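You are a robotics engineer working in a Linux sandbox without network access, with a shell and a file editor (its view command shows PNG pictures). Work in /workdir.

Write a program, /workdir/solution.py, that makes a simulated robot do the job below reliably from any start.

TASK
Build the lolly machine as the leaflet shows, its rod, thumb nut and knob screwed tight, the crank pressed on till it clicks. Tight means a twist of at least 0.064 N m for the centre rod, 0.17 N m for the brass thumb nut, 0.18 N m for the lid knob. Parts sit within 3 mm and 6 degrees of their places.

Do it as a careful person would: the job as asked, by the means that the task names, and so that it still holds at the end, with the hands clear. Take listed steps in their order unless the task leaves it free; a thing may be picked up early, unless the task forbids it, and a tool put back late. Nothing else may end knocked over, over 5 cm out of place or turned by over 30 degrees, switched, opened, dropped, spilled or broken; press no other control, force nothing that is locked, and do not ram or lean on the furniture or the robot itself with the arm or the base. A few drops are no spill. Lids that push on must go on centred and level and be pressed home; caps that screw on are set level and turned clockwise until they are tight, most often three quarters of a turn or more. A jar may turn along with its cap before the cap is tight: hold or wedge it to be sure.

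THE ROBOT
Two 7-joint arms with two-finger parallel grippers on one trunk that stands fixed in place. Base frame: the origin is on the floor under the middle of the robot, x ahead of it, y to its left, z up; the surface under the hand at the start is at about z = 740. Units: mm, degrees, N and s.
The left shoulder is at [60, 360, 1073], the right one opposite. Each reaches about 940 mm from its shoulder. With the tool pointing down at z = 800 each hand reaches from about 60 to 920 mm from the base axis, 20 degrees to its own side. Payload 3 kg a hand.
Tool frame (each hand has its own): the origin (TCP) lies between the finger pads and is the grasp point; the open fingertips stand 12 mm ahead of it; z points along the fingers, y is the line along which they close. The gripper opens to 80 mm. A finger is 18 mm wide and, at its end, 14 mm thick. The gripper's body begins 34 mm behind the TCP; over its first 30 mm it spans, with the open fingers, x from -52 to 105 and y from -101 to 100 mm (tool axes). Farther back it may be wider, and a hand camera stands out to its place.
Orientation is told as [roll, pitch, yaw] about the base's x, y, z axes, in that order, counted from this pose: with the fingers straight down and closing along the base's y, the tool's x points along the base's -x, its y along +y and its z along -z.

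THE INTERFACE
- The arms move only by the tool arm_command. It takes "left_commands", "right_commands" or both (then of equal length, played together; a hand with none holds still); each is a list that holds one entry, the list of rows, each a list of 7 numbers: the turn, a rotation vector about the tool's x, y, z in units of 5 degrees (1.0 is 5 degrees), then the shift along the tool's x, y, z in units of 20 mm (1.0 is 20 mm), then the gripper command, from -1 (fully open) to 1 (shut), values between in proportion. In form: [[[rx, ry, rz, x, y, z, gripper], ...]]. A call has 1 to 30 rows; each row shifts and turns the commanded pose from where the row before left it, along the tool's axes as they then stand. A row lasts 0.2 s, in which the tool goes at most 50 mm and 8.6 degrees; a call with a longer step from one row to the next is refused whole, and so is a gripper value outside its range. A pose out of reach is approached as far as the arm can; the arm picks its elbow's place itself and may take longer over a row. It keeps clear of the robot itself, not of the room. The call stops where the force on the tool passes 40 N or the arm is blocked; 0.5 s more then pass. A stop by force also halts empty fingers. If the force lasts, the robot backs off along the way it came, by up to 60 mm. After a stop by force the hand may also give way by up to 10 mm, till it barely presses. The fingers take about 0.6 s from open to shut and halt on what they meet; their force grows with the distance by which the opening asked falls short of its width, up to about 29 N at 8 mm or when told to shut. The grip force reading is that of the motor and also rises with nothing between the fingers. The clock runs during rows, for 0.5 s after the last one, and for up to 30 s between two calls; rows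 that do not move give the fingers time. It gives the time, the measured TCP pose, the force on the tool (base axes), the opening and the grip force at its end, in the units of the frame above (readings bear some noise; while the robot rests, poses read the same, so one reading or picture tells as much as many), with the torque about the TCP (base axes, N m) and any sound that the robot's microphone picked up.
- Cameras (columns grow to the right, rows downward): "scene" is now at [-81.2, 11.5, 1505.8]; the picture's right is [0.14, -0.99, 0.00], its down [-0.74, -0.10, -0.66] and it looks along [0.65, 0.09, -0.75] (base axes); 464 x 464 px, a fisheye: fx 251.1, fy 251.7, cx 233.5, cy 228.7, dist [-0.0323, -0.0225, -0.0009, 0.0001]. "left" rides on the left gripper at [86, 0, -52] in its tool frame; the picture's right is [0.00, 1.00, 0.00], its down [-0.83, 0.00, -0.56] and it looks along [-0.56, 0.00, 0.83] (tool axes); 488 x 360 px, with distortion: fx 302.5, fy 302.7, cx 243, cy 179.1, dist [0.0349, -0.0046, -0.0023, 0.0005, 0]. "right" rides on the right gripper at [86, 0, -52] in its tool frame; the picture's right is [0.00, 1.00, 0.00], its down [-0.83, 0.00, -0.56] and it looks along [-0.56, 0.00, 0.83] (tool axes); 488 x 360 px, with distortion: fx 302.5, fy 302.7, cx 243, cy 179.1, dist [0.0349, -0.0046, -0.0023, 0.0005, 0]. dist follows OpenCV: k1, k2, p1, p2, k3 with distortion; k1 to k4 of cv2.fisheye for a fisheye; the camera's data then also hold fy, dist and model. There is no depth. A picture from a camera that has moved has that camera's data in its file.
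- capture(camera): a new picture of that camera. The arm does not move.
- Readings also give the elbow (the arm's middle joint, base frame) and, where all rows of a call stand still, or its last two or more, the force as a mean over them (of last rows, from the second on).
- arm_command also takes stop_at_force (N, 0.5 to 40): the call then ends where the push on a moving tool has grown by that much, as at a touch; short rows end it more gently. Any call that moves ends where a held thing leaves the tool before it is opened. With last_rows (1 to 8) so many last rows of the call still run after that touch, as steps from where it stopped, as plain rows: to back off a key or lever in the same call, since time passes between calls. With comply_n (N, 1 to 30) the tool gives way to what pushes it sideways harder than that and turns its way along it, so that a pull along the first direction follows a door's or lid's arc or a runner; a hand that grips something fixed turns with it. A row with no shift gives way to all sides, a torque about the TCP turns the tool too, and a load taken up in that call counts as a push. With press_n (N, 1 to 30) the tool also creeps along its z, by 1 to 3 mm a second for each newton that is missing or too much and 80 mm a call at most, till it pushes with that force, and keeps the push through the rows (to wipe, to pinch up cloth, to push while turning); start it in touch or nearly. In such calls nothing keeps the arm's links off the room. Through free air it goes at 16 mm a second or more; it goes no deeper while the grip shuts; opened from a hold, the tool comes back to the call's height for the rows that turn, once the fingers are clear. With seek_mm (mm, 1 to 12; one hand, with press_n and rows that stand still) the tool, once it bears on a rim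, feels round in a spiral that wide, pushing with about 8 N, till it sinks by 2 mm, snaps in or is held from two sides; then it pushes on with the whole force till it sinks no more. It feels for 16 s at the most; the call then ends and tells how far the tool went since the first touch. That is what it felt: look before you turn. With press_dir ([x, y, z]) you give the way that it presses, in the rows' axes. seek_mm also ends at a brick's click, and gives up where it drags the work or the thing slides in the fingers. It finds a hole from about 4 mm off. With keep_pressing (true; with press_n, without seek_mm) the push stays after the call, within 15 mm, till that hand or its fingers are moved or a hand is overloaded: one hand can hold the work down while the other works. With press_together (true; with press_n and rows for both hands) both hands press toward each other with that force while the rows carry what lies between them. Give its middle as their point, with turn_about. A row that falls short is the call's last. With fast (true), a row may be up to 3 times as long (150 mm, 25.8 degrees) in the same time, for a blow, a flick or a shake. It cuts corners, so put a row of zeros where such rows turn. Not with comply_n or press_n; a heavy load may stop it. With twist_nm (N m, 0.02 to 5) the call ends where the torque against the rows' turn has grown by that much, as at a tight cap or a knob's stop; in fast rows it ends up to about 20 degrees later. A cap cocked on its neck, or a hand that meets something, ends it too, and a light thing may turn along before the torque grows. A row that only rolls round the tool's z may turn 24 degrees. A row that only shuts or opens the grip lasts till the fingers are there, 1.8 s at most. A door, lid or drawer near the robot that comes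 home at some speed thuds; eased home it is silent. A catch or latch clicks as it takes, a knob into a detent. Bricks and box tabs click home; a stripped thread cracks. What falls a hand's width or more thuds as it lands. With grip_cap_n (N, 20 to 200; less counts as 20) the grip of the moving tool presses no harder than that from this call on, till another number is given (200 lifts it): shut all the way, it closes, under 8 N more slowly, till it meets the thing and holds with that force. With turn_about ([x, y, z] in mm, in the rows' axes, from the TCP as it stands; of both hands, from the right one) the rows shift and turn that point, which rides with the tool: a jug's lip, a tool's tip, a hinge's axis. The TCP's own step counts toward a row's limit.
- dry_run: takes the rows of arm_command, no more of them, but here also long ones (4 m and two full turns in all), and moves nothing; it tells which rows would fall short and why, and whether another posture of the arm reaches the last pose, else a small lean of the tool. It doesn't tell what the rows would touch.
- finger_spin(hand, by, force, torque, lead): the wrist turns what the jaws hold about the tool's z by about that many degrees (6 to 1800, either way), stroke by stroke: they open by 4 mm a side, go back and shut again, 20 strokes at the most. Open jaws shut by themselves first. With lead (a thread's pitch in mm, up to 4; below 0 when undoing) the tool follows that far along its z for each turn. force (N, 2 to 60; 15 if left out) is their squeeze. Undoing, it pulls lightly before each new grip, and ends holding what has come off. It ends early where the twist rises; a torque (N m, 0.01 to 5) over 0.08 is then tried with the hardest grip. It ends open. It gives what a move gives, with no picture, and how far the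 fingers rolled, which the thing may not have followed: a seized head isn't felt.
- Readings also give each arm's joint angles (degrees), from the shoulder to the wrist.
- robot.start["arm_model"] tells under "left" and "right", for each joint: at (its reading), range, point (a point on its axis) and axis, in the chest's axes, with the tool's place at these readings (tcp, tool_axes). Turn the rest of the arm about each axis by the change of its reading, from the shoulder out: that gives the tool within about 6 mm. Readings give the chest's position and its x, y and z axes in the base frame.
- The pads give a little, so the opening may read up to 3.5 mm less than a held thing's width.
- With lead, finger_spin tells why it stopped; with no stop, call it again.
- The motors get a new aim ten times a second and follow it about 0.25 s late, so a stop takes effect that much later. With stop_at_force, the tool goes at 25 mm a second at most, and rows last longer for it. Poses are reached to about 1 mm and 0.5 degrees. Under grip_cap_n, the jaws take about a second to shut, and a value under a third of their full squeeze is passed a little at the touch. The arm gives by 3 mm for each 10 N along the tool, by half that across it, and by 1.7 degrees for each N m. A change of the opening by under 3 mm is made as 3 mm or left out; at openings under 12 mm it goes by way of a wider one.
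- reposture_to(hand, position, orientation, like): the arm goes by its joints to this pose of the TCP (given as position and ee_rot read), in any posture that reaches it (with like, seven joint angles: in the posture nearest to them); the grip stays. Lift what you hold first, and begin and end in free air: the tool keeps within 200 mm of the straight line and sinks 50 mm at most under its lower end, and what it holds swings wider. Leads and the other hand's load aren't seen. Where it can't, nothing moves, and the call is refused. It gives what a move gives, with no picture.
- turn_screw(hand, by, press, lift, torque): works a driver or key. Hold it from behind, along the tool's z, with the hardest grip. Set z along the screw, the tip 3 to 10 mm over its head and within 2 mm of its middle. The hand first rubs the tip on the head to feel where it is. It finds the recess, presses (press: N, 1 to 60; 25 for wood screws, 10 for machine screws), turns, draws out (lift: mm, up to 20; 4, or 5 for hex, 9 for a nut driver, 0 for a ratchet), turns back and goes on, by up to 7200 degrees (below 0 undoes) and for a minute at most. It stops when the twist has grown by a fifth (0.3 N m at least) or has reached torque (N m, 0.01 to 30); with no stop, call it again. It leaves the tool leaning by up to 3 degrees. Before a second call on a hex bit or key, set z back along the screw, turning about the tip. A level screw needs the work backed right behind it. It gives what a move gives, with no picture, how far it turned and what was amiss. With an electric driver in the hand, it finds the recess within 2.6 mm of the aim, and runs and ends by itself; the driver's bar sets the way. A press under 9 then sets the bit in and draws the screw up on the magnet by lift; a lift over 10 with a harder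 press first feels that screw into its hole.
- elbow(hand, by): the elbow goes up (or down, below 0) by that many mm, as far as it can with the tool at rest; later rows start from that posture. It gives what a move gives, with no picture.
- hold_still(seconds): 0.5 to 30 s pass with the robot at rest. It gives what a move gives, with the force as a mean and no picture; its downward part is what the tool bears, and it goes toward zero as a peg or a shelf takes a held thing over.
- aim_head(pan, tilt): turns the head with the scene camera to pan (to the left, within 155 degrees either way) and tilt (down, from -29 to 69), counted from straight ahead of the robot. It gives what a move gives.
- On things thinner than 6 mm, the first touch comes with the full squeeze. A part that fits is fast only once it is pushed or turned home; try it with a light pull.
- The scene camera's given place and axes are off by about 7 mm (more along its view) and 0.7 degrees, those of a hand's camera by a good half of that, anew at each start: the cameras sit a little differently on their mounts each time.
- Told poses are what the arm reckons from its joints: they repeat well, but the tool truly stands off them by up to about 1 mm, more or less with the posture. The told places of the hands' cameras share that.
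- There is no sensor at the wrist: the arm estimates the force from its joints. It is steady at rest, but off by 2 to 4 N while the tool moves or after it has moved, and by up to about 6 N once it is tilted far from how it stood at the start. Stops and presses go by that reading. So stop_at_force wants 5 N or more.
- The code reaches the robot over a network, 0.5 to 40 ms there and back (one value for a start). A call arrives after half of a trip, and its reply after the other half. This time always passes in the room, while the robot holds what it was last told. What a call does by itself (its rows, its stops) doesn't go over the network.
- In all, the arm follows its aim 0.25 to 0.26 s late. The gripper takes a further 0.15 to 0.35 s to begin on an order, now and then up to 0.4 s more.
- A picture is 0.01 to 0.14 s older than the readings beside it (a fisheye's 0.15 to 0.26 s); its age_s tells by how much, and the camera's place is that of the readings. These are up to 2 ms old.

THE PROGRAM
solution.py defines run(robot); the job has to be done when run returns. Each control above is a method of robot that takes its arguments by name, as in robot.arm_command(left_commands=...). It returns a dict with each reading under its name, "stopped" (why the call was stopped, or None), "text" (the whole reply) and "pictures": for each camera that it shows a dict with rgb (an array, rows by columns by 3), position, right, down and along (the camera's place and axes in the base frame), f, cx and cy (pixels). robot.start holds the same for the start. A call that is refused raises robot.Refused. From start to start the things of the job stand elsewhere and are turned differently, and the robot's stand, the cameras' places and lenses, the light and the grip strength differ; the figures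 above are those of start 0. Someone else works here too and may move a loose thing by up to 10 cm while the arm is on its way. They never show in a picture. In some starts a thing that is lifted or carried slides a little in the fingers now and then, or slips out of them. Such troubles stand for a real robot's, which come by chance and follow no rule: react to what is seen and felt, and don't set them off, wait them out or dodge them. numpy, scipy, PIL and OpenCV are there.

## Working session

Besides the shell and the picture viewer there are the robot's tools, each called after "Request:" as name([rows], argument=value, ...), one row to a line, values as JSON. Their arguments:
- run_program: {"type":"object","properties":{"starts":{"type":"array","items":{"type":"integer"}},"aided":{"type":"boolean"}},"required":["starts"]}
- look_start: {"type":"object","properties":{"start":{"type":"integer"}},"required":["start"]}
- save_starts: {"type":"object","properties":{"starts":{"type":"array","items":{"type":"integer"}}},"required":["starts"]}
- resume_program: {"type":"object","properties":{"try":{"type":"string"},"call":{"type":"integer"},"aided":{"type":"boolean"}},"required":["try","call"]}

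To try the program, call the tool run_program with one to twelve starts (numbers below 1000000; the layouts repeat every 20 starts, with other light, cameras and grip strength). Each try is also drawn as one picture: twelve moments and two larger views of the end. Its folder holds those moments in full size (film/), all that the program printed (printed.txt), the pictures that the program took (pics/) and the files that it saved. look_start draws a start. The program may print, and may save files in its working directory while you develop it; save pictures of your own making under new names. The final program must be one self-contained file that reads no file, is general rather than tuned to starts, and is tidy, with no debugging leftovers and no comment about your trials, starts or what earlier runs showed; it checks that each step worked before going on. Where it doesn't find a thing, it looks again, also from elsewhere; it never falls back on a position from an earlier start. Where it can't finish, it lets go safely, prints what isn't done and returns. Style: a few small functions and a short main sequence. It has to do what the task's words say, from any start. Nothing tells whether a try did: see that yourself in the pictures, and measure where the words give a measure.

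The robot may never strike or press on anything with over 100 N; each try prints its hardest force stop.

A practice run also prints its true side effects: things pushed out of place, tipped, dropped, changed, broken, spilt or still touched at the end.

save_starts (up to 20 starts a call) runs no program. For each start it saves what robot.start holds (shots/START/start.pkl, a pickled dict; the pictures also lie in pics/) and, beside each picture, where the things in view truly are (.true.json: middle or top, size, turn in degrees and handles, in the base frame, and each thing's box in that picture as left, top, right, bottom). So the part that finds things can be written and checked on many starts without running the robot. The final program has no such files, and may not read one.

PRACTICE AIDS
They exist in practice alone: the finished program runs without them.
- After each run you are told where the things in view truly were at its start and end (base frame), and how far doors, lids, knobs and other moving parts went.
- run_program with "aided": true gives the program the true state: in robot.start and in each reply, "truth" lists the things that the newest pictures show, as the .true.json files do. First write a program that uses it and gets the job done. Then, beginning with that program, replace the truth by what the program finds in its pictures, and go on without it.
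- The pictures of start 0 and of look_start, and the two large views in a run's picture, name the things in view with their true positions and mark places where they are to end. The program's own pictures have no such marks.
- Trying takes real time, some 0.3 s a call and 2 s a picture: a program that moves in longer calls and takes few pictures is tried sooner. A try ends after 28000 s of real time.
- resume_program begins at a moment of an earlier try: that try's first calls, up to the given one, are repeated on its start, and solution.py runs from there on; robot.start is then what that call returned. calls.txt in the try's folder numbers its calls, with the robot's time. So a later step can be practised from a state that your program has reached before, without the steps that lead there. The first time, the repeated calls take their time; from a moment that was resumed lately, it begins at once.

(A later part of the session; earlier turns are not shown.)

```bash
cd /workdir && cat src/k_handle.py src/l_build.py src/z_main.py
```

```text
def measure(bench, views, name):
    """Refines the place of a part that is about to be taken; the last picture must show it there, unless it is hidden."""
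    place, shape = bench.places[name], SHAPES[name]
    lean, heading = 0.03 * (name == 'rod' and in_holder(bench, name)), has_heading(name, place)
    nudges = grid(span(8, 1), span(8, 1), [0], [0], [0], span(12 * heading, 3))
    pose, edges = refit(views, shape, place, (3, 3, 0.1, lean, lean, 4 * heading), shift(*place[:3, 3]), nudges)
    last = fit(views[-1:], shape, pose, (0.1, 0.1), (2,))[1]
    debug('measure', name, views[-1], [(name, pose)], as_six(inv(place) @ pose), edges, last)
    if last > 0.21:
        bench.places[name] = pose
    elif views[-1].count(shape, place) > 30:
        raise Trouble(f'the {name} is not where it was')


def measure_load(hand, views, spread=(0.08, 0.5, 1.5, 0.5, 0.5, 0.5)):
    """Finds how the load sits in the fingers.

    A single picture is believed about a slide only if that fits far better, and about a change of depth only as far as
    the load has also moved across the picture.
    """
    name, expected = hand.load, hand.pose @ hand.held
    about = shift(*hand.pose[:3, 3]) @ turn(z=yaw_of(hand.pose @ DOWN))
    nudges = np.r_[grid(span(6, 1), [0], np.arange(-10, 5), [0], span(18, 3)), grid([0], [0], [0], span(6, 2), span(6, 2), span(36, 2))]
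    kept = refit(views, SHAPES[name], expected, spread, about, grid([0]))
    slid = refit(views, SHAPES[name], expected, (1, 0.5, 1, 2, 2, 2), about, nudges)
    pose, edges = slid if slid[1] > kept[1] * (1.5 if len(views) == 1 else 1) else kept
    if len(views) == 1:
        sight, slide = unit(centre(name, pose) - views[0].camera[:3, 3]), centre(name, pose) - centre(name, kept[0])
        depth, across = slide @ sight, np.linalg.norm(np.cross(slide, sight))
        pose = shift(*(np.clip(depth, -across, across) - depth) * sight) @ pose
    for view in views: debug('load', name, view, [(name, pose)], as_six(inv(about) @ pose @ inv(expected) @ about), kept[1], slid[1], hand.width, 'SLID' * (pose is slid[0] and len(views) == 1))
    hand.held = inv(hand.pose) @ pose


def close_in(bench, name, plan):
    """Brings the open fingers down around a part, correcting its place from pictures on the way."""
    hand, grip, views = plan.hand, plan.grip, []
    goal = plan.place @ grip.skew @ grip.pose
    gaps = [gap_to(moved_spheres(shift(z=65) @ goal[None], hand_spheres(wide)), bench.obstacles([name])) for wide in (20, 40, 60, 80)]
    widest = 20 * np.cumprod(np.array(gaps) > np.clip(plan.take, 0, 10)).sum()
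    bench.travel(hand, shift(z=125 if plan.take < 12 else 65) @ goal, max(opening_for(grip), widest))
    for height in 65, 25, 0:
        if hand.move(shift(z=height) @ goal, speed=60, stop_at_force=8) and hand.pose[2, 3] > goal[2, 3] + 2:
            raise Trouble(f'something is in the way of the {name}')
        if height:
            views.append(hand.look().behind(*others_than(bench, name)))
            measure(bench, views, name)
            goal = over_table(bench.places[name] @ grip.skew @ grip.pose, opening_for(grip))
        if height == 65:
            hand.grip(opening_for(grip))
    hand.settle(shift(z=1) @ hand.pose if hand.stopped else goal)


def grasp(bench, name, plan):
    """Shuts the fingers on a part; the grip counts as failed until they are found to hold it."""
    hand, grip = plan.hand, plan.grip
    bench.places[name], bench.touched = plan.place, name
    bench.failed_grips.append(plan.place @ grip.skew @ grip.pose)
    bench.make_way(hand)
    close_in(bench, name, plan)
    hand.grip(0)
    debug('gripped', name, None, None, hand.width, grip.width, hand.force)
    if not max(grip.width - 3.5, 1) < hand.width < grip.width + max(grip.play - 8, 3.5):
        hand.grip(opening_for(grip))
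        raise Trouble(f'the fingers missed the {name}')
    bench.failed_grips.pop()
    hand.origin = bench.places.pop(name) @ grip.skew
    hand.load, hand.held, hand.taken_at = name, inv(hand.pose) @ hand.origin, hand.pose
    measure_load(hand, [hand.look().behind(*bench.shapes())], (0.3, 1, 0.08, 0.5, 0.3, 1))


def take(bench, name, plan):
    """Lifts a part; one that has fallen by the dish is also drawn out from under what overhangs there."""
    hand, dish = plan.hand, bench.places['body'] @ SEATS['dish']
    grasp(bench, name, plan)
    hand.reach(shift(z=45 if name in SLOTS else 20) @ hand.pose, speed=80)
    if 'coin' in bench.built and np.linalg.norm(centre(name, plan.place) - dish[:3, 3]) < 45:
        hand.move(shift(*-45 * dish[:3, 1]) @ hand.pose, stop_at_force=6)


def aim_for(hand, goal):
    """The tool pose that brings the held part to a goal; a round part keeps the tool's heading."""
    if not has_heading(hand.load, goal):
        goal = goal @ turn(z=yaw_of(inv(goal) @ hand.pose @ hand.held))
    return goal @ inv(hand.held)


def release(bench, hand):
    """Opens the fingers a little, and notes where that leaves the load."""
    name, hand.load = hand.load, None
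    bench.places[name] = hand.pose @ hand.held
    hand.grip(min(float(hand.width) + (4.5 if name in ('coin', 'seat') and hand.width < 6 else 10), 80))


def lift_off(hand):
    hand.reach(shift(z=30) @ hand.pose, speed=80)


def set_down(bench, hand, goal):
    """Puts the load on the table, or back in the holder."""
    name, height = hand.load, 40 if hand.load in SLOTS else 20
    bench.park(bench.other(hand))
    bench.travel(hand, shift(z=height + 5) @ over_table(goal @ inv(hand.held), hand.width))
    view = hand.look()
    measure_load(hand, [view])
    if name in SLOTS:
        with contextlib.suppress(Trouble):
            measure_load(hand, [view, side_view(bench, hand)])
    pose = over_table(aim_for(hand, goal), hand.width)
    hand.reach(shift(z=height) @ pose, speed=50)
    hand.move(over_table(shift(z=-5) @ pose, hand.width), speed=25, stop_at_force=14 if name == 'body' else 5)
    debug('set down', name, None, None, as_six(inv(goal) @ hand.pose @ hand.held), hand.force)
    if (hand.pose - pose)[2, 3] > 6 and goal is not hand.origin:
        raise Trouble(f'something lies under the {name}')
    release(bench, hand)
    bench.places[name] = goal
    lift_off(hand)


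def put_back(bench, hand):
    """Sets the load down as it lay, or, if it has turned too far in the fingers for that, as the hand stood then."""
    as_it_lay, as_taken = bench.rate(hand, [hand.origin @ inv(hand.held), hand.taken_at], hand.width)
    if hand.load not in SLOTS and as_it_lay < min(as_taken, 0) - 3:
        hand.origin = hand.taken_at @ hand.held
    set_down(bench, hand, hand.origin)


# ---------------------------------------------------------------- building

# How far from its seat each part is lined up; and, if the hand can't follow it all the way, from where it is let slide.
STARTS = dict(dish=20, chute=66, coin=38, crank=14, rod=20, bowl=195, rotor=191, guard=171, seat=170, globe=160, plate=65,
              nut=47, lid=61, knob=27)
SLIDES = {'chute': 42, 'coin': 13, 'rotor': 62, 'guard': 48}
Thread = collections.namedtuple('Thread', 'pitch turns torque')
THREADS = {'rod': Thread(1.0, 6, 0.11), 'nut': Thread(1.25, 6, 0.25), 'knob': Thread(1.25, 3, 0.26)}


def measure_machine(bench, view):
    """The machine's place as a picture has it, if that should show enough of it."""
    body, shape = bench.places['body'], machine_shape(*bench.built)
    if view.count(shape, body) < 60:
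        return body
    pose, edges = refit([view], shape, body, (3, 3, 0, 0, 0, 2), body, grid(span(12, 1.5), span(12, 1.5), [0], [0], [0], span(12, 3)))
    debug('machine', '', view, [(n, pose @ inv(body) @ p) for n, p in bench.machine().items()], as_six(inv(body) @ pose)[[0, 1, 5]], edges)
    if edges < 0.24:
        raise Trouble('the machine is not where it was')
    return pose


def way_in(bench, name):
    """The frame at a part's seat whose z points back along the way that the part goes in."""
    return bench.places['body'] @ SEATS[name] @ turn(x=90 * (name == 'crank'))


def offset(bench, name, pose):
    """How far a part is beside its way in, and how far along it from its seat."""
    return (inv(way_in(bench, name)) @ pose)[:3, 3]


def before_seat(bench, name, gap, aside=(0, 0)):
    return shift(*way_in(bench, name)[:3, :3] @ (*aside, gap)) @ bench.places['body'] @ SEATS[name]


def side_view(bench, hand):
    """The other hand's picture of the load, across the first camera's line of sight and placed by the machine in it."""
    pose, body = hand.pose @ hand.held, bench.places['body']
    view = bench.look_at(pose[:3, 3], 230, yaw_of(hand.pose @ DOWN) + np.outer((-1, 1), 90 + span(45, 15)).ravel(), -40)
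    seen = measure_machine(bench, view.behind((SHAPES[hand.load], pose)))
    return view.seen_from(body @ inv(seen) @ view.camera).behind(*view.blockers, (machine_shape(*bench.built), body))


def line_up(bench, hand, gap, from_side=False):
    """Holds the load at a gap from its seat, going by pictures that show both."""
    view = hand.look()
    measure_load(hand, [view])
    bench.places['body'] = measure_machine(bench, view.behind((SHAPES[hand.load], hand.pose @ hand.held)))
    if from_side or hand.load == 'rod':
        measure_load(hand, [view, side_view(bench, hand)])
    hand.settle(aim_for(hand, before_seat(bench, hand.load, gap)))


def fetch(bench, name):
    make_ready(bench, name)
    plan = plan_fitting(bench, name)
    debug('plan', name, None, None, plan.hand.side, plan.take, plan.put, [grip is plan.grip for grip in GRIPS[name]].index(True))
    take(bench, name, plan)
    start = shift(*STARTS[name] * way_in(bench, name)[:3, 2]) @ plan.goal
    bench.travel(plan.hand, shift(z=max(TABLE + 140 - start[2, 3], 15)) @ start @ plan.grip.pose)
    if start[2, 3] < TABLE + 120:
        line_up(bench, plan.hand, STARTS[name])
    return plan.hand


def feed_in(bench, hand):
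    """Brings the load to its seat or its thread; where it catches, it backs off and tries a little to the side."""
    name, caught, misses = hand.load, np.inf, 0
    end = THREADS[name].pitch * THREADS[name].turns if name in THREADS else SLIDES.get(name, 0)
    to_camera, stride = yaw_of(inv(way_in(bench, name)) @ hand.pose), 1.0 if name in ('dish', 'plate', 'lid') else 0.55
    for peck in range(32):
        gap = offset(bench, name, hand.pose @ hand.held)[2]
        debug('fed', name, None, None, offset(bench, name, hand.pose @ hand.held), hand.force, misses)
        missed = peck and gap < end - 4.5
        if not missed and gap < end + (12 if name in SLIDES else 3 if name in bench.loose else min(3 + misses / 4, 5.5)):
            return
        misses, caught = (0, np.inf) if missed else (0, gap) if gap < caught - 3 else (misses + 1, min(gap, caught))
        if stride * misses ** 0.5 > 2.9:
            break
        aside = carry(turn(z=to_camera + 137.5 * (misses - 1)), (stride * misses ** 0.5, 0, 0))[:2]
        back = STARTS[name] if missed else min(gap + 4, STARTS[name])
        hand.reach(shift(*(back - gap) * way_in(bench, name)[:3, 2]) @ hand.pose, speed=50)
        if misses % 6 == 0:
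            line_up(bench, hand, back, (missed or misses) and name != 'crank')
        hand.settle(aim_for(hand, before_seat(bench, name, back, aside)))
        goal = aim_for(hand, before_seat(bench, name, SLIDES.get(name, end - 6), aside))
        hand.move(goal, speed=8 if misses or back < 70 else 25, stop_at_force=5)
    raise Trouble(f'the {name} does not go in')


def slot_in(bench, hand):
    """Enters a plate corner first, along the slot's back wall, and lowers it as far as the fingers can follow."""
    corner = [(-17.5, -2, 4, 11), (-17.5, -2, -4.5, 11), (-17.5, 1, -4.5, 11), (-25.2, 1, -4.5, 11),
              (-25.8, 1, -5, 6), (-25.8, 0.6, -6, 3), (-25, 0, -8, 0)]
    name = hand.load
    for attempt in range(4):
        line_up(bench, hand, STARTS[name], attempt > 0)
        mouth = bench.places['body'] @ shift(0, -53.4, 82)
        path = [aim_for(hand, mouth @ shift(x, y, z) @ turn(y=-lean) @ shift(x=25)) for x, y, z, lean in corner]
        hand.settle(path[0])
        if not any(hand.move(pose, speed=25, stop_at_force=10) for pose in path[1:]):
            hand.move(aim_for(hand, before_seat(bench, name, SLIDES[name])), speed=25, stop_at_force=8)
        debug('slotted', name, None, None, offset(bench, name, hand.pose @ hand.held), hand.force)
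        if not hand.stopped:
            return
        hand.reach(shift(z=12) @ hand.pose, speed=50)
    raise Trouble(f'the {name} does not enter its slot')


def brace(bench, hand):
    """Backs the body with the other hand's fingertips."""
    other, back = bench.other(hand), bench.places['body'][:3, 1]
    room, pose = plan_brace(bench, hand, aim_for(hand, before_seat(bench, 'crank', 0)))
    debug('brace', '', None, None, room, as_six(inv(bench.places['body']) @ pose @ inv(DOWN)))
    bench.travel(other, shift(*15 * back) @ pose, 0)
    other.move(shift(*-2 * back) @ pose, speed=15, stop_at_force=5)


def push_till_click(hand, way, reach):
    """Pushes in small steps, then eases off; tells whether there was a click."""
    start, forces = hand.pose, []
    for _ in range(reach):
        hand.play([np.r_[2 * way @ hand.pose[:3, :3], 0, 0, 0]])
        debug('push', '', None, None, (hand.pose - start)[:3, 3] @ way, hand.force @ way, hand.force)
        forces.append(-hand.force @ way)
        if 'snap' in hand.text or hand.stopped or forces[-1] > 33 or (hand.pose - start)[:3, 3] @ way > reach:
            break
    clicked = 'snap' in hand.text
    if not clicked and max(forces) < 13:
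        hand.reach(shift(*-15 * way) @ start, speed=40)
        raise Trouble('the crank is not on its shaft')
    hand.stay(2, press_n=1, press_dir=list(way @ hand.pose[:3, :3]))
    return clicked


def press_on(bench, hand):
    """Pushes the crank on its shaft until it clicks: in the grip, or if it slides there, with the shut fingers."""
    brace(bench, hand)
    feed_in(bench, hand)
    back, other, holding = bench.places['body'][:3, 1], bench.other(hand), hand.pose
    clicked = 'snap' in hand.text or push_till_click(hand, back, 11)
    release(bench, hand)
    if not clicked:
        hand.reach(shift(*-28 * back - 7 * UP) @ holding, speed=60)
        hand.grip(0)
        clicked = push_till_click(hand, back, 36)
        hand.reach(shift(*-10 * back) @ hand.pose, speed=60)
    if clicked:
        bench.loose.remove('crank')
    lift_off(hand)
    other.reach(shift(*15 * back) @ other.pose, speed=80)
    bench.park(other)


def tighten(bench, hand):
    """Screws the load down until the twist is reached twice running."""
    name, thread, tight = hand.load, THREADS[hand.load], 0
    x, y, lowest = hand.pose[:3, 3] - offset(bench, name, hand.pose @ hand.held) * UP
    bench.places[name], hand.load, opening = hand.pose @ hand.held, None, float(hand.width) + 10
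    for _ in range(thread.turns + 3):
        try:
            hand.call('finger_spin', hand=hand.side, by=45 if tight else 720, force=25, torque=thread.torque, lead=thread.pitch)
            tight = (tight + 1) * ('rose to the torque' in hand.text)
            debug('spun', name, None, None, as_six(inv(shift(x, y, lowest)) @ hand.pose @ DOWN), hand.joints[6])
            if 'nothing' in hand.text:
                raise Trouble(f'the fingers lost the {name}')
        finally:
            hand.grip(opening)
        if tight == 2:
            return bench.loose.remove(name)
        hand.settle(tool(x, y, max(hand.pose[2, 3], lowest), yaw_of(hand.pose @ DOWN)))
    raise Trouble(f'the {name} does not get tight')


def view_machine(bench, name, sides=(-1, 1)):
    """A picture of a part's seat, from in front if it is there, which also brings the machine's place up to date."""
    seat = SEATS.get(name, shift(y=-1))
    yaws = 90 + np.outer(sides, np.arange(10, 50 if seat[1, 3] else 180, 15)).ravel()
    view = bench.look_at(centre(name, bench.places['body'] @ seat), 165 + SHAPES[name].radius, yaw_of(bench.places['body']) + yaws)
    bench.places['body'] = measure_machine(bench, view.behind((SHAPES[name], bench.places['body'] @ seat)) if name in SEATS else view)
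    return view


def inspect(bench, name):
    """Looks for a part at its seat, on its way in or cocked; tells how far it is from its seat, if it is there."""
    views, shape, least = [], SHAPES[name], {'chute': 0.33, 'coin': 0.34, 'crank': 0.37, 'seat': 0.5, 'globe': 0.25}.get(name, 0.43)
    for sides in (-1, 1), [-1], [1]:
        views.append(view_machine(bench, name, sides).behind((machine_shape(*bench.built), bench.places['body'])))
        seat, nudges = before_seat(bench, name, 0), grid([0], [0], np.arange(0, SLIDES.get(name, 0) + 12, 0.5))
        pose, edges = refit(views[-1:], shape, seat, (0.6, 0.6, 0.6, 0.5, 0.5), way_in(bench, name), nudges)
        debug('inspect', name, views[-1], [*bench.machine().items(), (name, pose)], as_six(inv(seat) @ pose), edges)
        if edges > least:
            bench.places[name] = pose
            return abs(offset(bench, name, pose)[2])
    nudges = grid(span(6, 2), span(6, 2), (2, 5, 8), span(15, 5), span(15, 5))
    pose, edges = refit(views, shape, seat, (2, 2, 2, 3, 3), way_in(bench, name), nudges)
    for view in views: debug('cocked', name, view, [(name, pose)], as_six(inv(seat) @ pose), edges)
    if edges > min(least + 0.1, 0.52):
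        bench.places[name] = pose
        return np.linalg.norm(carry(pose, shape.hull) - carry(seat, shape.hull), axis=1).max()
    return None


def make_ready(bench, name):
    """Moves a part, or what hems it in, until it lies so that a hand has room to take it for fitting."""
    for _ in range(8):
        room = room_to_fit(bench, name)
        if room > -3:
            return
        moved, plan = name, plan_setting(bench, name)
        if not plan or plan.take < -3:
            moved, plan = plan_clearing(bench, name) or (moved, plan)
            if moved == name and place_body(bench):
                continue
        debug('not ready', name, None, None, room, bench.places[name][2, :3], moved, *(plan and (plan.hand.side, plan.take, plan.put, plan.goal[2, :3]) or ()))
        if room > -14 and (not plan or plan.take < room):
            return
        if not plan:
            raise Trouble(f'the {name} lies so that no hand can take it')
        take(bench, moved, plan)
        set_down(bench, plan.hand, plan.goal)
        if not make_sure(bench, moved, centre(moved, plan.goal), leans_of(moved)):
            raise Trouble(f'the {moved} did not stay where it was put')
    raise Trouble(f'the {name} does not stay upright')


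def in_machine(bench, name):
    return np.hypot(*offset(bench, name, bench.places[name])[:2]) < 12 and offset(bench, name, bench.places[name])[2] < STARTS[name]


def accept(bench, name, gap):
    """Counts a part as fitted if it is seen at its seat and, where it has to be, is fastened."""
    if gap is not None and gap < 2.8 and name not in bench.loose:
        del bench.places[name]
        bench.built.append(name)
    return name in bench.built


def take_again(bench, name):
    """Takes hold of a part that has got part of the way in; unless it is screwed or pressed on, it is lifted."""
    plan, place = plan_fitting(bench, name), bench.places[name]
    plan = plan._replace(place=place @ turn(z=yaw_of(inv(place) @ plan.goal)))
    (grasp if name in ('crank', *THREADS) else take)(bench, name, plan)
    return plan.hand


def install(bench, name):
    hand = (take_again if in_machine(bench, name) else fetch)(bench, name)
    if name == 'crank':
        press_on(bench, hand)
    else:
        (slot_in if name in ('chute', 'coin') else feed_in)(bench, hand)
        bench.park(bench.other(hand))
        (tighten if name in THREADS else release)(bench, hand)
        lift_off(hand)
    if not accept(bench, name, inspect(bench, name)):
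        raise Trouble(f'the {name} is not fast in its place')


def place_body(bench, name='body'):
    """Stands the machine where there is room to go on, while it is light enough to lift; tells whether it was moved."""
    plan = 'coin' not in bench.built and plan_siting(bench)
    if plan:
        take(bench, name, plan)
        set_down(bench, plan.hand, plan.goal)
    view_machine(bench, name)
    if plan and not alike(plan.grip.pose, DOWN):
        place_body(bench)
    return bool(plan)


class Stuck(Exception):
    """There is no way to go on."""


def free_hands(bench):
    """Draws in an arm that is at full stretch, and puts back what the hands hold."""
    for hand in bench.hands:
        if hand.joints[3] < 45:
            hand.move(shift(*50 * unit(hand.pivots[0] - hand.pose[:3, 3])) @ hand.pose, stop_at_force=6)
        if hand.load:
            put_back(bench, hand)


def take_stock(bench, name):
    """Frees the hands and finds the machine and a part again; tells whether the part has ended up fitted."""
    free_hands(bench)
    near = centre(name, bench.places[name])
    near_seat = name in SEATS and np.hypot(*(near - centre(name, before_seat(bench, name, 0)))[:2]) < 15
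    try:
        view_machine(bench, 'body')
    except Trouble:
        search(bench, 'body', bench.places['body'][:3, 3], [upright('body')])
        if name != 'body':
            place_body(bench)
    if name == 'body':
        return False
    if bench.touched != name and bench.touched in bench.to_fit():
        search(bench, bench.touched, centre(bench.touched, bench.places[bench.touched]), leans_of(bench.touched))
    gap = inspect(bench, name) if near_seat else None
    if gap is None and not (name in SLOTS and search_holder(bench, name)):
        search(bench, name, near, leans_of(name))
    return accept(bench, name, gap)


def persist(bench, step, name):
    """Carries out a step; after trouble it takes stock and tries again."""
    for attempt in range(8):
        try:
            if not (attempt and take_stock(bench, name)):
                step(bench, name)
            return
        except Trouble as trouble:
            debug('TROUBLE', str(trouble), None, None, getattr(trouble, 'pose', np.eye(4))[:3, 3])
            if isinstance(trouble, Slip):
                bench.places[trouble.name] = on_table(*centre(trouble.name, trouble.pose)[:2]) @ upright(trouble.name)
    raise Stuck(f'the {name} could not be fitted')

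def clear_away(bench):
    """Puts down whatever is held and takes both hands out of the way."""
    with contextlib.suppress(Trouble):
        free_hands(bench)
    for hand in bench.hands:
        with contextlib.suppress(Trouble):
            if hand.load:
                hand.move(shift(z=TABLE - hand.pose[2, 3]) @ hand.pose, speed=25, stop_at_force=6)
                release(bench, hand)
            bench.park(hand)


def run(robot):
    bench = Bench(robot)
    try:
        find_things(bench)
        persist(bench, place_body, 'body')
        for name in SEATS:
            persist(bench, install, name)
        print('The lolly machine is built.')
    except (Trouble, Stuck) as reason:
        print(f'Stopped: {reason}. Not fitted:', ', '.join(bench.to_fit()))
    clear_away(bench)
```

```bash
cd /workdir && cat src/j_plan.py src/i_find.py
```

```text
Plan = collections.namedtuple('Plan', 'take put hand grip place goal')


def turns_of(name):
    """The turns about its own upright that leave a part looking the same."""
    return np.array([turn(z=yaw) for yaw in range(0, 360, 360 if name in KEYED else 15)])


def same_places(name, place):
    """The poses in which a part looks as it does at a place."""
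    return place[None] if has_heading(name, place) else place @ turns_of(name)


def brace_poses():
    """Tool poses in the body's frame with the shut fingertips just behind it, opposite the crank shaft."""
    poses = []
    for roll, (yaw, tilt) in itertools.product(span(50, 12.5), [(-90, -12), (-90, -25), (-90, -38), (90, 50)]):
        pose = turn(y=roll) @ tool(yaw=yaw, tilt=tilt)
        poses.append(shift(0, 42, 76) @ pose @ shift(-8.7 * np.sign(tilt), 0, -12))
    return np.array(poses)


def plan_brace(bench, hand, pressing):
    """The room and the pose for the other hand to back the body while `hand` is at the pose `pressing`."""
    poses = bench.places['body'] @ brace_poses()
    beside = hand.spheres(hand.postures([pressing])[0], 40)[0]
    room = np.min([bench.rate(bench.other(hand), shift(*back * bench.places['body'][:3, 1]) @ poses, 0, bench.machine(), beside)
                   for back in (0, 15)], 0)
    return room.max(), poses[room.argmax()]


def opening_for(grip):
    return min(grip.width + grip.play, 80)


def rate_taking(bench, hand, name, grip, places):
    """The room for a grip at each of a part's places; a makeshift, or a grip like a failed one, counts as cramped."""
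    poses = places @ grip.skew @ grip.pose
    room = bench.rate(hand, poses, opening_for(grip), [name, 'holder' if in_holder(bench, name) else name])
    for failed in bench.failed_grips:
        room = np.where((abs(poses - failed) < (0.3, 0.3, 0.3, 3)).all((1, 2)), np.minimum(room, 8) - 6, room)
    lowest = (poses[:, 2, :3] @ hand_corners(opening_for(grip)).T).min(1) + poses[:, 2, 3]
    if grip.makeshift:
        room = np.minimum(room - 4, room / 20)
    return np.where((lowest > TABLE - 2) & (abs(poses[:, 2, 1]) < 0.5) & (poses[:, 2, 2] < -0.3), room, -99)


def rate_putting(bench, hand, name, grip, goals):
    """The room for holding a part at each of the goals; at the crank's seat the other hand needs room, too."""
    if name not in SEATS or np.linalg.norm((goals[0] - seats_of(bench, name)[0])[:3, 3]) > 1:
        return bench.rate(hand, goals @ grip.pose, opening_for(grip), [name])
    room = bench.rate(hand, goals @ grip.pose, opening_for(grip), [name, *bench.machine()])
    return np.minimum(room, plan_brace(bench, hand, goals[0] @ grip.pose)[0]) if name == 'crank' else room


def seats_of(bench, name):
    """The poses that a part may end in."""
    turns = grid([0], [0], [0], [0], [0], (0, -8, 8, -16, 16)) if name == 'dish' else turns_of(name)
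    return bench.places['body'] @ SEATS[name] @ turns


def plan_carry(bench, name, grips, goals):
    """The roomiest way to take a part and hold it at one of the goals."""
    options, places = [], same_places(name, bench.places[name])
    takes = [(rate_taking(bench, hand, name, grip, places), hand, grip) for hand in bench.hands for grip in grips]
    for take, hand, grip in sorted(takes, key=lambda entry: -entry[0].max())[:100]:
        put = rate_putting(bench, hand, name, grip, goals)
        options.append(Plan(take.max(), put.max(), hand, grip, places[take.argmax()], goals[put.argmax()]))
    return max(options, key=lambda plan: min(max(plan.take, -8) + 12, plan.put) + 0.01 * (plan.put + 3 * plan.take))


def plan_fitting(bench, name):
    plan = plan_carry(bench, name, GRIPS[name][:1], seats_of(bench, name))
    if len(GRIPS[name]) > 1 and (plan.take < 12 or plan.put < 25):
        plan = plan_carry(bench, name, GRIPS[name], seats_of(bench, name))
    return plan


def skewed(grip, points, up):
    """Variants of a grip whose fingers come down askew of a part's faces, meet nothing else, and turn it as they shut."""
    pivot = shift(*grip.pose[:3, 3])
    for angle in -36, -20, 20, 36:
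        skew = pivot @ turn(*angle * up) @ inv(pivot)
        x, y, z = carry(inv(skew @ grip.pose), points).T
        opening, faces = 2 * abs(y[(abs(x) < 11) & (z < 14)]).max() + 6, y[(abs(x) < 6) & (abs(z - 2) < 7)]
        widest = (grip.width + 22 * np.sin(np.radians(abs(angle)))) / np.cos(np.radians(angle)) + 8
        if opening < min(widest, 80) and min(faces.max(initial=0), -faces.min(initial=0)) > grip.width / 2:
            yield grip._replace(play=opening - grip.width, skew=skew, makeshift=True)


def pinches(name, poses):
    """Grips whose pads meet opposite faces of a part, with the hand clear of the table at each of the part's poses."""
    points, up, grips = SHAPES[name].scatter(2500), poses[0][2, :3], []
    heading = has_heading(name, poses[0])
    axes = np.eye(3)[:1 + 2 * heading] if name in KEYED or not heading else [unit(np.cross(up, UP)), UP]
    for axis, sign, tilt in itertools.product([axis for axis in axes if abs(axis @ up) < 0.5], (1, -1), range(-50, 71, 5)):
        frame = np.eye(4)
        frame[:3, :3] = Rotation.align_vectors([sign * axis, up], np.eye(3)[1:], [1e4, 1])[0].as_matrix()
        frame = frame @ tool(tilt=tilt)
        local = carry(inv(frame), points)
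        spots = local[:400] + np.random.default_rng(0).uniform(-7, 7, (400, 3))
        spots[:, 1], corners = local[:, 1].mean(), hand_corners(min(np.ptp(local[:, 1]) + 12, 80))
        heights = [carry(pose @ frame, spots[:, None] + corners)[..., 2].min(1) for pose in poses]
        spots = spots[(np.min(heights, 0) > TABLE + 2) & (np.linalg.norm(spots - local.mean(0), axis=1) < 55)]
        x, y, z = abs(local[:, 0] - spots[:, :1]), local[:, 1], local[:, 2] - spots[:, 2:]
        swept, pad = (x < 11) & (z < 14), (x < 7) & (abs(z - 2) < 7)
        high, low = np.where(swept, y, -99).max(1), np.where(swept, y, 99).min(1)
        touch = np.minimum((pad & (y > high[:, None] - 0.6)).sum(1), (pad & (y < low[:, None] + 0.6)).sum(1))
        touch = touch * (high - low < 72) * (z.min(1) > -33)
        while touch.max(initial=0) > 4:
            k = touch.argmax()
            grips.append((touch[k], Grip(frame @ shift(spots[k, 0], (high + low)[k] / 2, spots[k, 2]), (high - low)[k])))
            touch = touch * (np.linalg.norm(spots - spots[k], axis=1) > 18)
    most = max([0, *(touch for touch, _ in grips)])
    grips = [grip._replace(makeshift=touch <= 0.6 * most) for touch, grip in grips if touch > 0.25 * most]
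    return grips + [variant for grip in grips if heading and not grip.makeshift for variant in skewed(grip, points, up)]


def settings(name, place):
    """Ways to put down a part that lies as given, best first, as (lean aimed at, lean at letting go, grips).

    It is stood upright if it can be, or else turned so that it can be righted next, or else left lying as it is.
    """
    halfway = resting(name, turn(x=-90 if name in ('coin', 'crank') else 75))
    for lean in [] if alike(place, upright(name)) else [upright(name), halfway][:2 - alike(place, halfway, 25)]:
        axis = unit(np.cross(place[2, :3], lean[2, :3]) + (1e-3, 0, 0))
        for short, drop in (0, 1.5), (12, 1.5), (25, 1.5), (12, 10), (35, 1.5), (45, 1.5), (35, 12), (52, 12), (57, 22):
            up = comes_to_rest(name, (lean @ turn(*1.1 * short * axis))[2, :3])
            if up @ place[2, :3] < 0.85 if lean is halfway else up @ lean[2, :3] > 0.85:
                loose = shift(z=drop) @ resting(name, lean @ turn(*short * axis))
                grips = pinches(name, [place, shift(z=TABLE) @ loose])
                if grips:
                    yield lean, loose, grips
    lean, grips = (upright(name), GRIPS[name]) if alike(place, upright(name)) else (resting(name, place), [])
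    grips = grips + pinches(name, [place, shift(z=TABLE + 1.5) @ lean])
    if grips:
        yield lean, shift(z=1.5) @ lean, grips


def free_spots(bench, name, lean):
    """Roomy spots and headings on the table, from which a part with that lean can be taken further."""
    spots = grid(np.arange(400, 700, 25), span(425, 25), [TABLE])
    away = {thing: np.linalg.norm((spots - bench.places[thing])[:, :2, 3], axis=1) for thing in (name, 'body', bench.to_fit()[0])}
    merit = np.minimum(bench.free(name, spots @ lean), 50) - away.pop(name) / 20 + np.min([*away.values()], 0).clip(0, 220) / 4
    spots = (spots[np.argsort(-merit)[:48:3], None] @ grid([0], [0], [0], [0], [0], range(0, 360, 30))).reshape(-1, 4, 4)
    ready, rooms = alike(lean, upright(name)), [np.full(len(spots), -99)]
    grips = GRIPS[name] if ready else next(settings(name, shift(z=TABLE) @ lean), [[]])[-1]
    for hand, grip in itertools.product(bench.hands, grips[::len(grips) // 60 + 1]):
        onward = rate_putting(bench, hand, name, grip, seats_of(bench, name)).max() if ready else 99
        rooms.append(np.minimum(rate_taking(bench, hand, name, grip, spots @ lean), onward))
    room = np.minimum(np.max(rooms, 0), bench.free(name, spots @ lean) - 20)
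    return spots[room > min(room.max() - 5, 15)]


def plan_setting(bench, name):
    """The best way to put a part on a free spot that there is room for, or else the least cramped one."""
    plans = []
    for lean, loose, grips in [] if in_holder(bench, name) else settings(name, bench.places[name]):
        plans.append(plan_carry(bench, name, grips, free_spots(bench, name, lean) @ loose))
        if plans[-1].take > -2 and plans[-1].put > 0 and not plans[-1].grip.makeshift:
            return plans[-1]
    return max([plan for plan in plans if plan.take > -14 and plan.put > 0], key=lambda plan: plan.take, default=None)


def room_to_fit(bench, name):
    """The room to take a part for fitting; there is none if it has fallen over."""
    return plan_fitting(bench, name).take if name in KEYED or bench.places[name][2, 2] > 0.99 else -99


def room_to_take(bench, name):
    """The room to take a part in any way."""
    places = same_places(name, bench.places[name])
    grips = GRIPS[name] if in_holder(bench, name) else pinches(name, places[:1]) + GRIPS[name] * int(alike(places[0], upright(name)))
    return max([-99, *(rate_taking(bench, hand, name, grip, places).max() for hand in bench.hands for grip in grips)])


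def plan_clearing(bench, name):
    """A neighbour that hems a part in, with a plan to move it away; None if there is no such thing."""
    others = [other for other in bench.to_fit() if other != name and not in_holder(bench, other)]
    near = sorted(others, key=lambda other: np.hypot(*(bench.places[other] - bench.places[name])[:2, 3]))[:3]
    room, helpful = room_to_take(bench, name), set()
    for group in *itertools.combinations(near, 1), *itertools.combinations(near, 2):
        if helpful.isdisjoint(group) and room_to_take(bench.supposing(gone=group), name) > max(room + 1, -3):
            helpful.update(group)
            for other in group:
                plan = plan_setting(bench, other)
                if plan and plan.take > room:
                    return other, plan
    return None


def stud_grips(bench):
    """Grips on the body that there is room for; it hangs best from upright fingers in front of and behind its stud."""
    for tilt, yaws in [(0, (0, 20, 160, 180, 200, 340)), *((tilt, range(0, 360, 20)) for tilt in (0, 20, 35, 50))]:
        grips = [Grip(tool(0, 0, 121 if tilt else 119, yaw, lean), 6) for yaw in yaws for lean in {-tilt, tilt}]
        grips = [grip for grip in grips
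                 if any(rate_taking(bench, hand, 'body', grip, bench.places['body'][None]) > 6 for hand in bench.hands)]
        if grips:
            return grips
    return []


def rehearse(bench, site, enough):
    """How cramped the steps would be with the machine at a site; it stops counting at `enough`."""
    trial, lack = bench.supposing(body=site), 0
    for name in bench.to_fit():
        plan = plan_fitting(trial, name)
        lack += max(20 - plan.put, 0) ** 2 + np.clip(6 - plan.take, 0, 8) ** 2
        if plan.take < -3 and lack < enough:
            lack += 3 * np.clip(5 - room_to_take(trial, name), 0, 25) ** 2
        if lack > enough:
            break
        trial = trial.supposing(built=[name])
    return lack


def likely_sites(bench):
    """Free places for the machine, all unlike each other; close ones with room in front come first."""
    body = bench.places['body']
    sites = grid(np.arange(440, 700, 15), span(240, 15), [TABLE], [0], [0], np.arange(-210, 31, 15))
    gaps = bench.free('body', sites)
    sites, gaps = sites[gaps > 8], gaps[gaps > 8]
    fronts = [sites @ SEATS[name] @ GRIPS[name][0].pose for name in ('dish', 'crank')]
    rooms = [gap_to(moved_spheres(poses, hand_spheres(54)), bench.obstacles(['body', 'dish'])) for poses in fronts]
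    yaws = np.array([yaw_of(site) for site in sites])
    way = np.linalg.norm((sites - body)[:, :2, 3], axis=1) / 40
    cost = way - np.minimum(gaps, 20) / 2 - np.minimum(np.min(rooms, 0), 22) + abs(abs(wrap(yaws + 90)) - 45) / 10
    while np.isfinite(cost).any():
        k = cost.argmin()
        yield sites[k]
        cost[(np.linalg.norm((sites - sites[k])[:, :2, 3], axis=1) < 40) & (yaws == yaws[k])] = np.inf


def plan_siting(bench):
    """The plan to carry the machine to where the arms have most room to work on it; None if it had better stay."""
    least, best, grips = rehearse(bench, bench.places['body'], np.inf) - 25, None, stud_grips(bench)
    for site in itertools.islice(likely_sites(bench), 40):
        if least < 10 or not grips:
            break
        plan = plan_carry(bench, 'body', grips, site[None])
        lack = max(15 - min(plan.take, plan.put), 0) ** 2
        lack += rehearse(bench, site, least - lack)
        if lack < least:
            least, best = lack, plan
    debug('site', '', None, None, least, *(best and (best.goal[:2, 3], yaw_of(best.goal), best.take, best.put, as_six(best.grip.pose @ DOWN)) or ()))
    return best


# ---------------------------------------------------------------- handling parts

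def survey(bench, hand):
    """Pictures of the hand's half of the table."""
    bench.park(bench.other(hand))
    views = []
    for x, y in (400, 400), (400, 130), (620, 130), (720, 265), (620, 400):
        bench.travel(hand, tool(x, y * hand.outward, TABLE + 340, tilt=15 * (x < 700)), 80)
        views.append(hand.look())
    return views


def shift_mount(hand, views, change):
    hand.mount = hand.mount @ change
    for view in views:
        view.camera = view.camera @ change


def centre_camera(hand, views):
    """Finds roughly where a camera truly sits, from where it sees the finger pads."""
    trials, told = grid(span(10, 0.8), span(10, 0.8), span(18, 2)), inv(hand.mount)
    match = share([view.seen_from(np.eye(4)).edge_match(pad_edges(hand.width), told, trials @ told) for view in views])
    shift_mount(hand, views, inv(trials[match.argmax()]))


def calibrate(bench, views):
    """Fits both cameras' mounts and the places of the bold parts to all the survey pictures at once."""
    names = [name for name in bench.places if COLOURS[name] not in (GREY, WOOD) and name not in SLOTS or name == 'plate']
    parts = [(h, n, view) for h, hand in enumerate(bench.hands) for view in views[hand] for n, name in enumerate(names)
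             if view.inside(view.project(bench.places[name][:3, 3]), 10)]
    pads = [(h, view.seen_from(hand.mount), pad_edges(hand.width)) for h, hand in enumerate(bench.hands) for view in views[hand]]

    def place(values, n):
        x, y, yaw = values[18 + 3 * n:21 + 3 * n]
        return bench.places[names[n]] @ shift(x, y) @ turn(z=yaw)

    def scene(values):
        undo, places = [inv(nudge(six)) for six in values[:12].reshape(2, 6)], [place(values, n) for n in range(len(names))]
        return [(view, SHAPES[names[n]], undo[h] @ inv(view.camera) @ shift(*values[12 + 3 * h:15 + 3 * h]) @ places[n])
                for h, n, view in parts] + [(view, wire, undo[h] @ inv(view.camera)) for h, view, wire in pads]

    values, _ = adjust(scene, [2, 2, 2, 0.4, 0.4, 0.4] * 2 + [0.3] * 6 + [3, 3, 1] * len(names), (6, 4, 3, 2, 2))
    debug('calibrated', '', None, None, values[:18])
    bench.places.update({name: place(values, n) for n, name in enumerate(names)})
    for hand, six in zip(bench.hands, values[:12].reshape(2, 6)):
        shift_mount(hand, views[hand], nudge(six))


def note(bench, name, pose):
    """Records where a thing is; what stands in the holder goes with it."""
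    if name == 'holder':
        for part, slot in SLOTS.items():
            if 'holder' not in bench.places or in_holder(bench, part):
                bench.places[part] = pose @ slot
    if name in REVERSIBLE and pose[2, 2] < 0:
        pose = pose @ shift(z=2 * SHAPES[name].middle[2]) @ turn(y=180)
    bench.places[name] = pose


def in_holder(bench, name):
    return name in SLOTS and name in bench.places and np.allclose(bench.places[name], bench.places['holder'] @ SLOTS[name], atol=5)


def views_around(bench, name, point):
    """Close pictures of a point where a thing should be, from as many of three sides as can be reached."""
    views = []
    for side, tilt in (-105, -15), (0, 0), (105, -15):
        with contextlib.suppress(Trouble):
            views.append(bench.look_at(point, min(130 + 2 * SHAPES[name].radius, 340), span(30, 15) + side, tilt))
    if not views:
        raise Trouble(f'no camera gets near the {name}')
    return views


def best_fit(views, name, fits):
    """The best (share of edges, pose) of a thing; a picture that it lies outside of counts as not matching."""
    return max([(edges * np.mean([view.inside(view.project(centre(name, pose))) for view in views]), pose) for pose, edges in fits],
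               key=lambda entry: entry[0])


def make_sure(bench, name, point, leans):
    """Looks for a thing from close by and notes how it lies; tells whether it is there."""
    views = views_around(bench, name, point)
    in_sight = [view.behind(*others_than(bench, name)) for view in views]
    fits = [*fit_resting(in_sight, name, point, leans)]
    score, pose = locate(bench, views, name, leans[:4])
    if score > 0.55 and np.linalg.norm(centre(name, pose) - point) < 60 + SHAPES[name].radius:
        point = centre(name, pose)
        fits += fit_resting(in_sight, name, point, leans)
    if len(leans) > 1 and best_fit(views, name, fits)[0] < 0.62:
        fits += fit_propped(in_sight, name, point)
    edges, pose = best_fit(views, name, fits)
    colour = colour_match(colour_maps(bench, views, name), name, pose[None])[0]
    for view in views: debug('closer', name, view, [(name, pose)], edges, colour, pose[2, :3], centre(name, pose))
    found = edges + max(colour, 0.4) / 3 > (0.42 if name == 'globe' else 0.53) and (len(views) > 1 or colour > 0)
    if found:
        note(bench, name, pose)
    return found


def search(bench, name, near, leans):
    """Finds a thing, looking first near a point, then all over the table, and then also on the other things."""
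    points, mistaken = np.array([(x, y) for x in (380, 560, 740) for y in (-420, -140, 140, 420)]), []
    unlike = [other for other in bench.places if COLOURS[other] != COLOURS[name] and other != 'leaflet']
    for gone, point in itertools.product(((), unlike), [near, *points[np.hypot(*(points - near[:2]).T).argsort()]]):
        with contextlib.suppress(Trouble):
            view = bench.look_at((*point[:2], TABLE), 380, tilt=20).behind(*mistaken[1:])
            score, pose = locate(bench.supposing(gone), [view], name, leans[:4])
            debug('search', name, view, [(name, pose)] * (pose is not None), score)
            if score > 0.55:
                if make_sure(bench, name, centre(name, pose), leans):
                    return
                mistaken.append((SHAPES[name], pose))
    raise Trouble(f'the {name} is nowhere to be seen')


def search_holder(bench, name):
    """Finds the holder again and tells whether a part stands in it."""
    search(bench, 'holder', bench.places['holder'][:3, 3], [upright('holder')])
    slot = bench.places['holder'] @ SLOTS[name]
    views = [view.behind(*others_than(bench, name)) for view in views_around(bench, name, centre(name, slot))]
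    pose, edges = refit(views, SHAPES[name], slot, (2, 2, 0.5, 2, 2, 2), slot, grid(span(4, 1), span(4, 1)))
    for view in views: debug('slot', name, view, [(name, pose)], as_six(inv(slot) @ pose), edges)
    if edges > 0.36:
        bench.places[name] = slot
    return edges > 0.36


def find_things(bench):
    views = {hand: survey(bench, hand) for hand in bench.hands[::-1]}
    for hand in views:
        centre_camera(hand, views[hand])
    doubts = {}
    for names in (('leaflet', 'body', 'rotor', 'guard', 'seat', 'plate', 'knob'),
                  ('holder', 'bowl', 'lid', 'globe', 'dish', 'chute', 'crank', 'nut')):
        for name in names:
            score, pose = locate(bench, sum(views.values(), []), name, [upright(name)])
            debug('found', name, None, [(name, pose)], score)
            if score > 0.55:
                note(bench, name, pose)
            if score < (0.7 if name == 'leaflet' else 1):
                doubts[name] = centre(name, pose) if score else np.array([560, 0, TABLE])
        calibrate(bench, views)
    for name, near in doubts.items():
        search(bench, name, near, [upright(name)])
    corners = np.concatenate([carry(pose, shape.hull)[:, :2] for shape, pose in bench.shapes()])
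    bench.area = ConvexHull(corners).equations


# ---------------------------------------------------------------- planning
```

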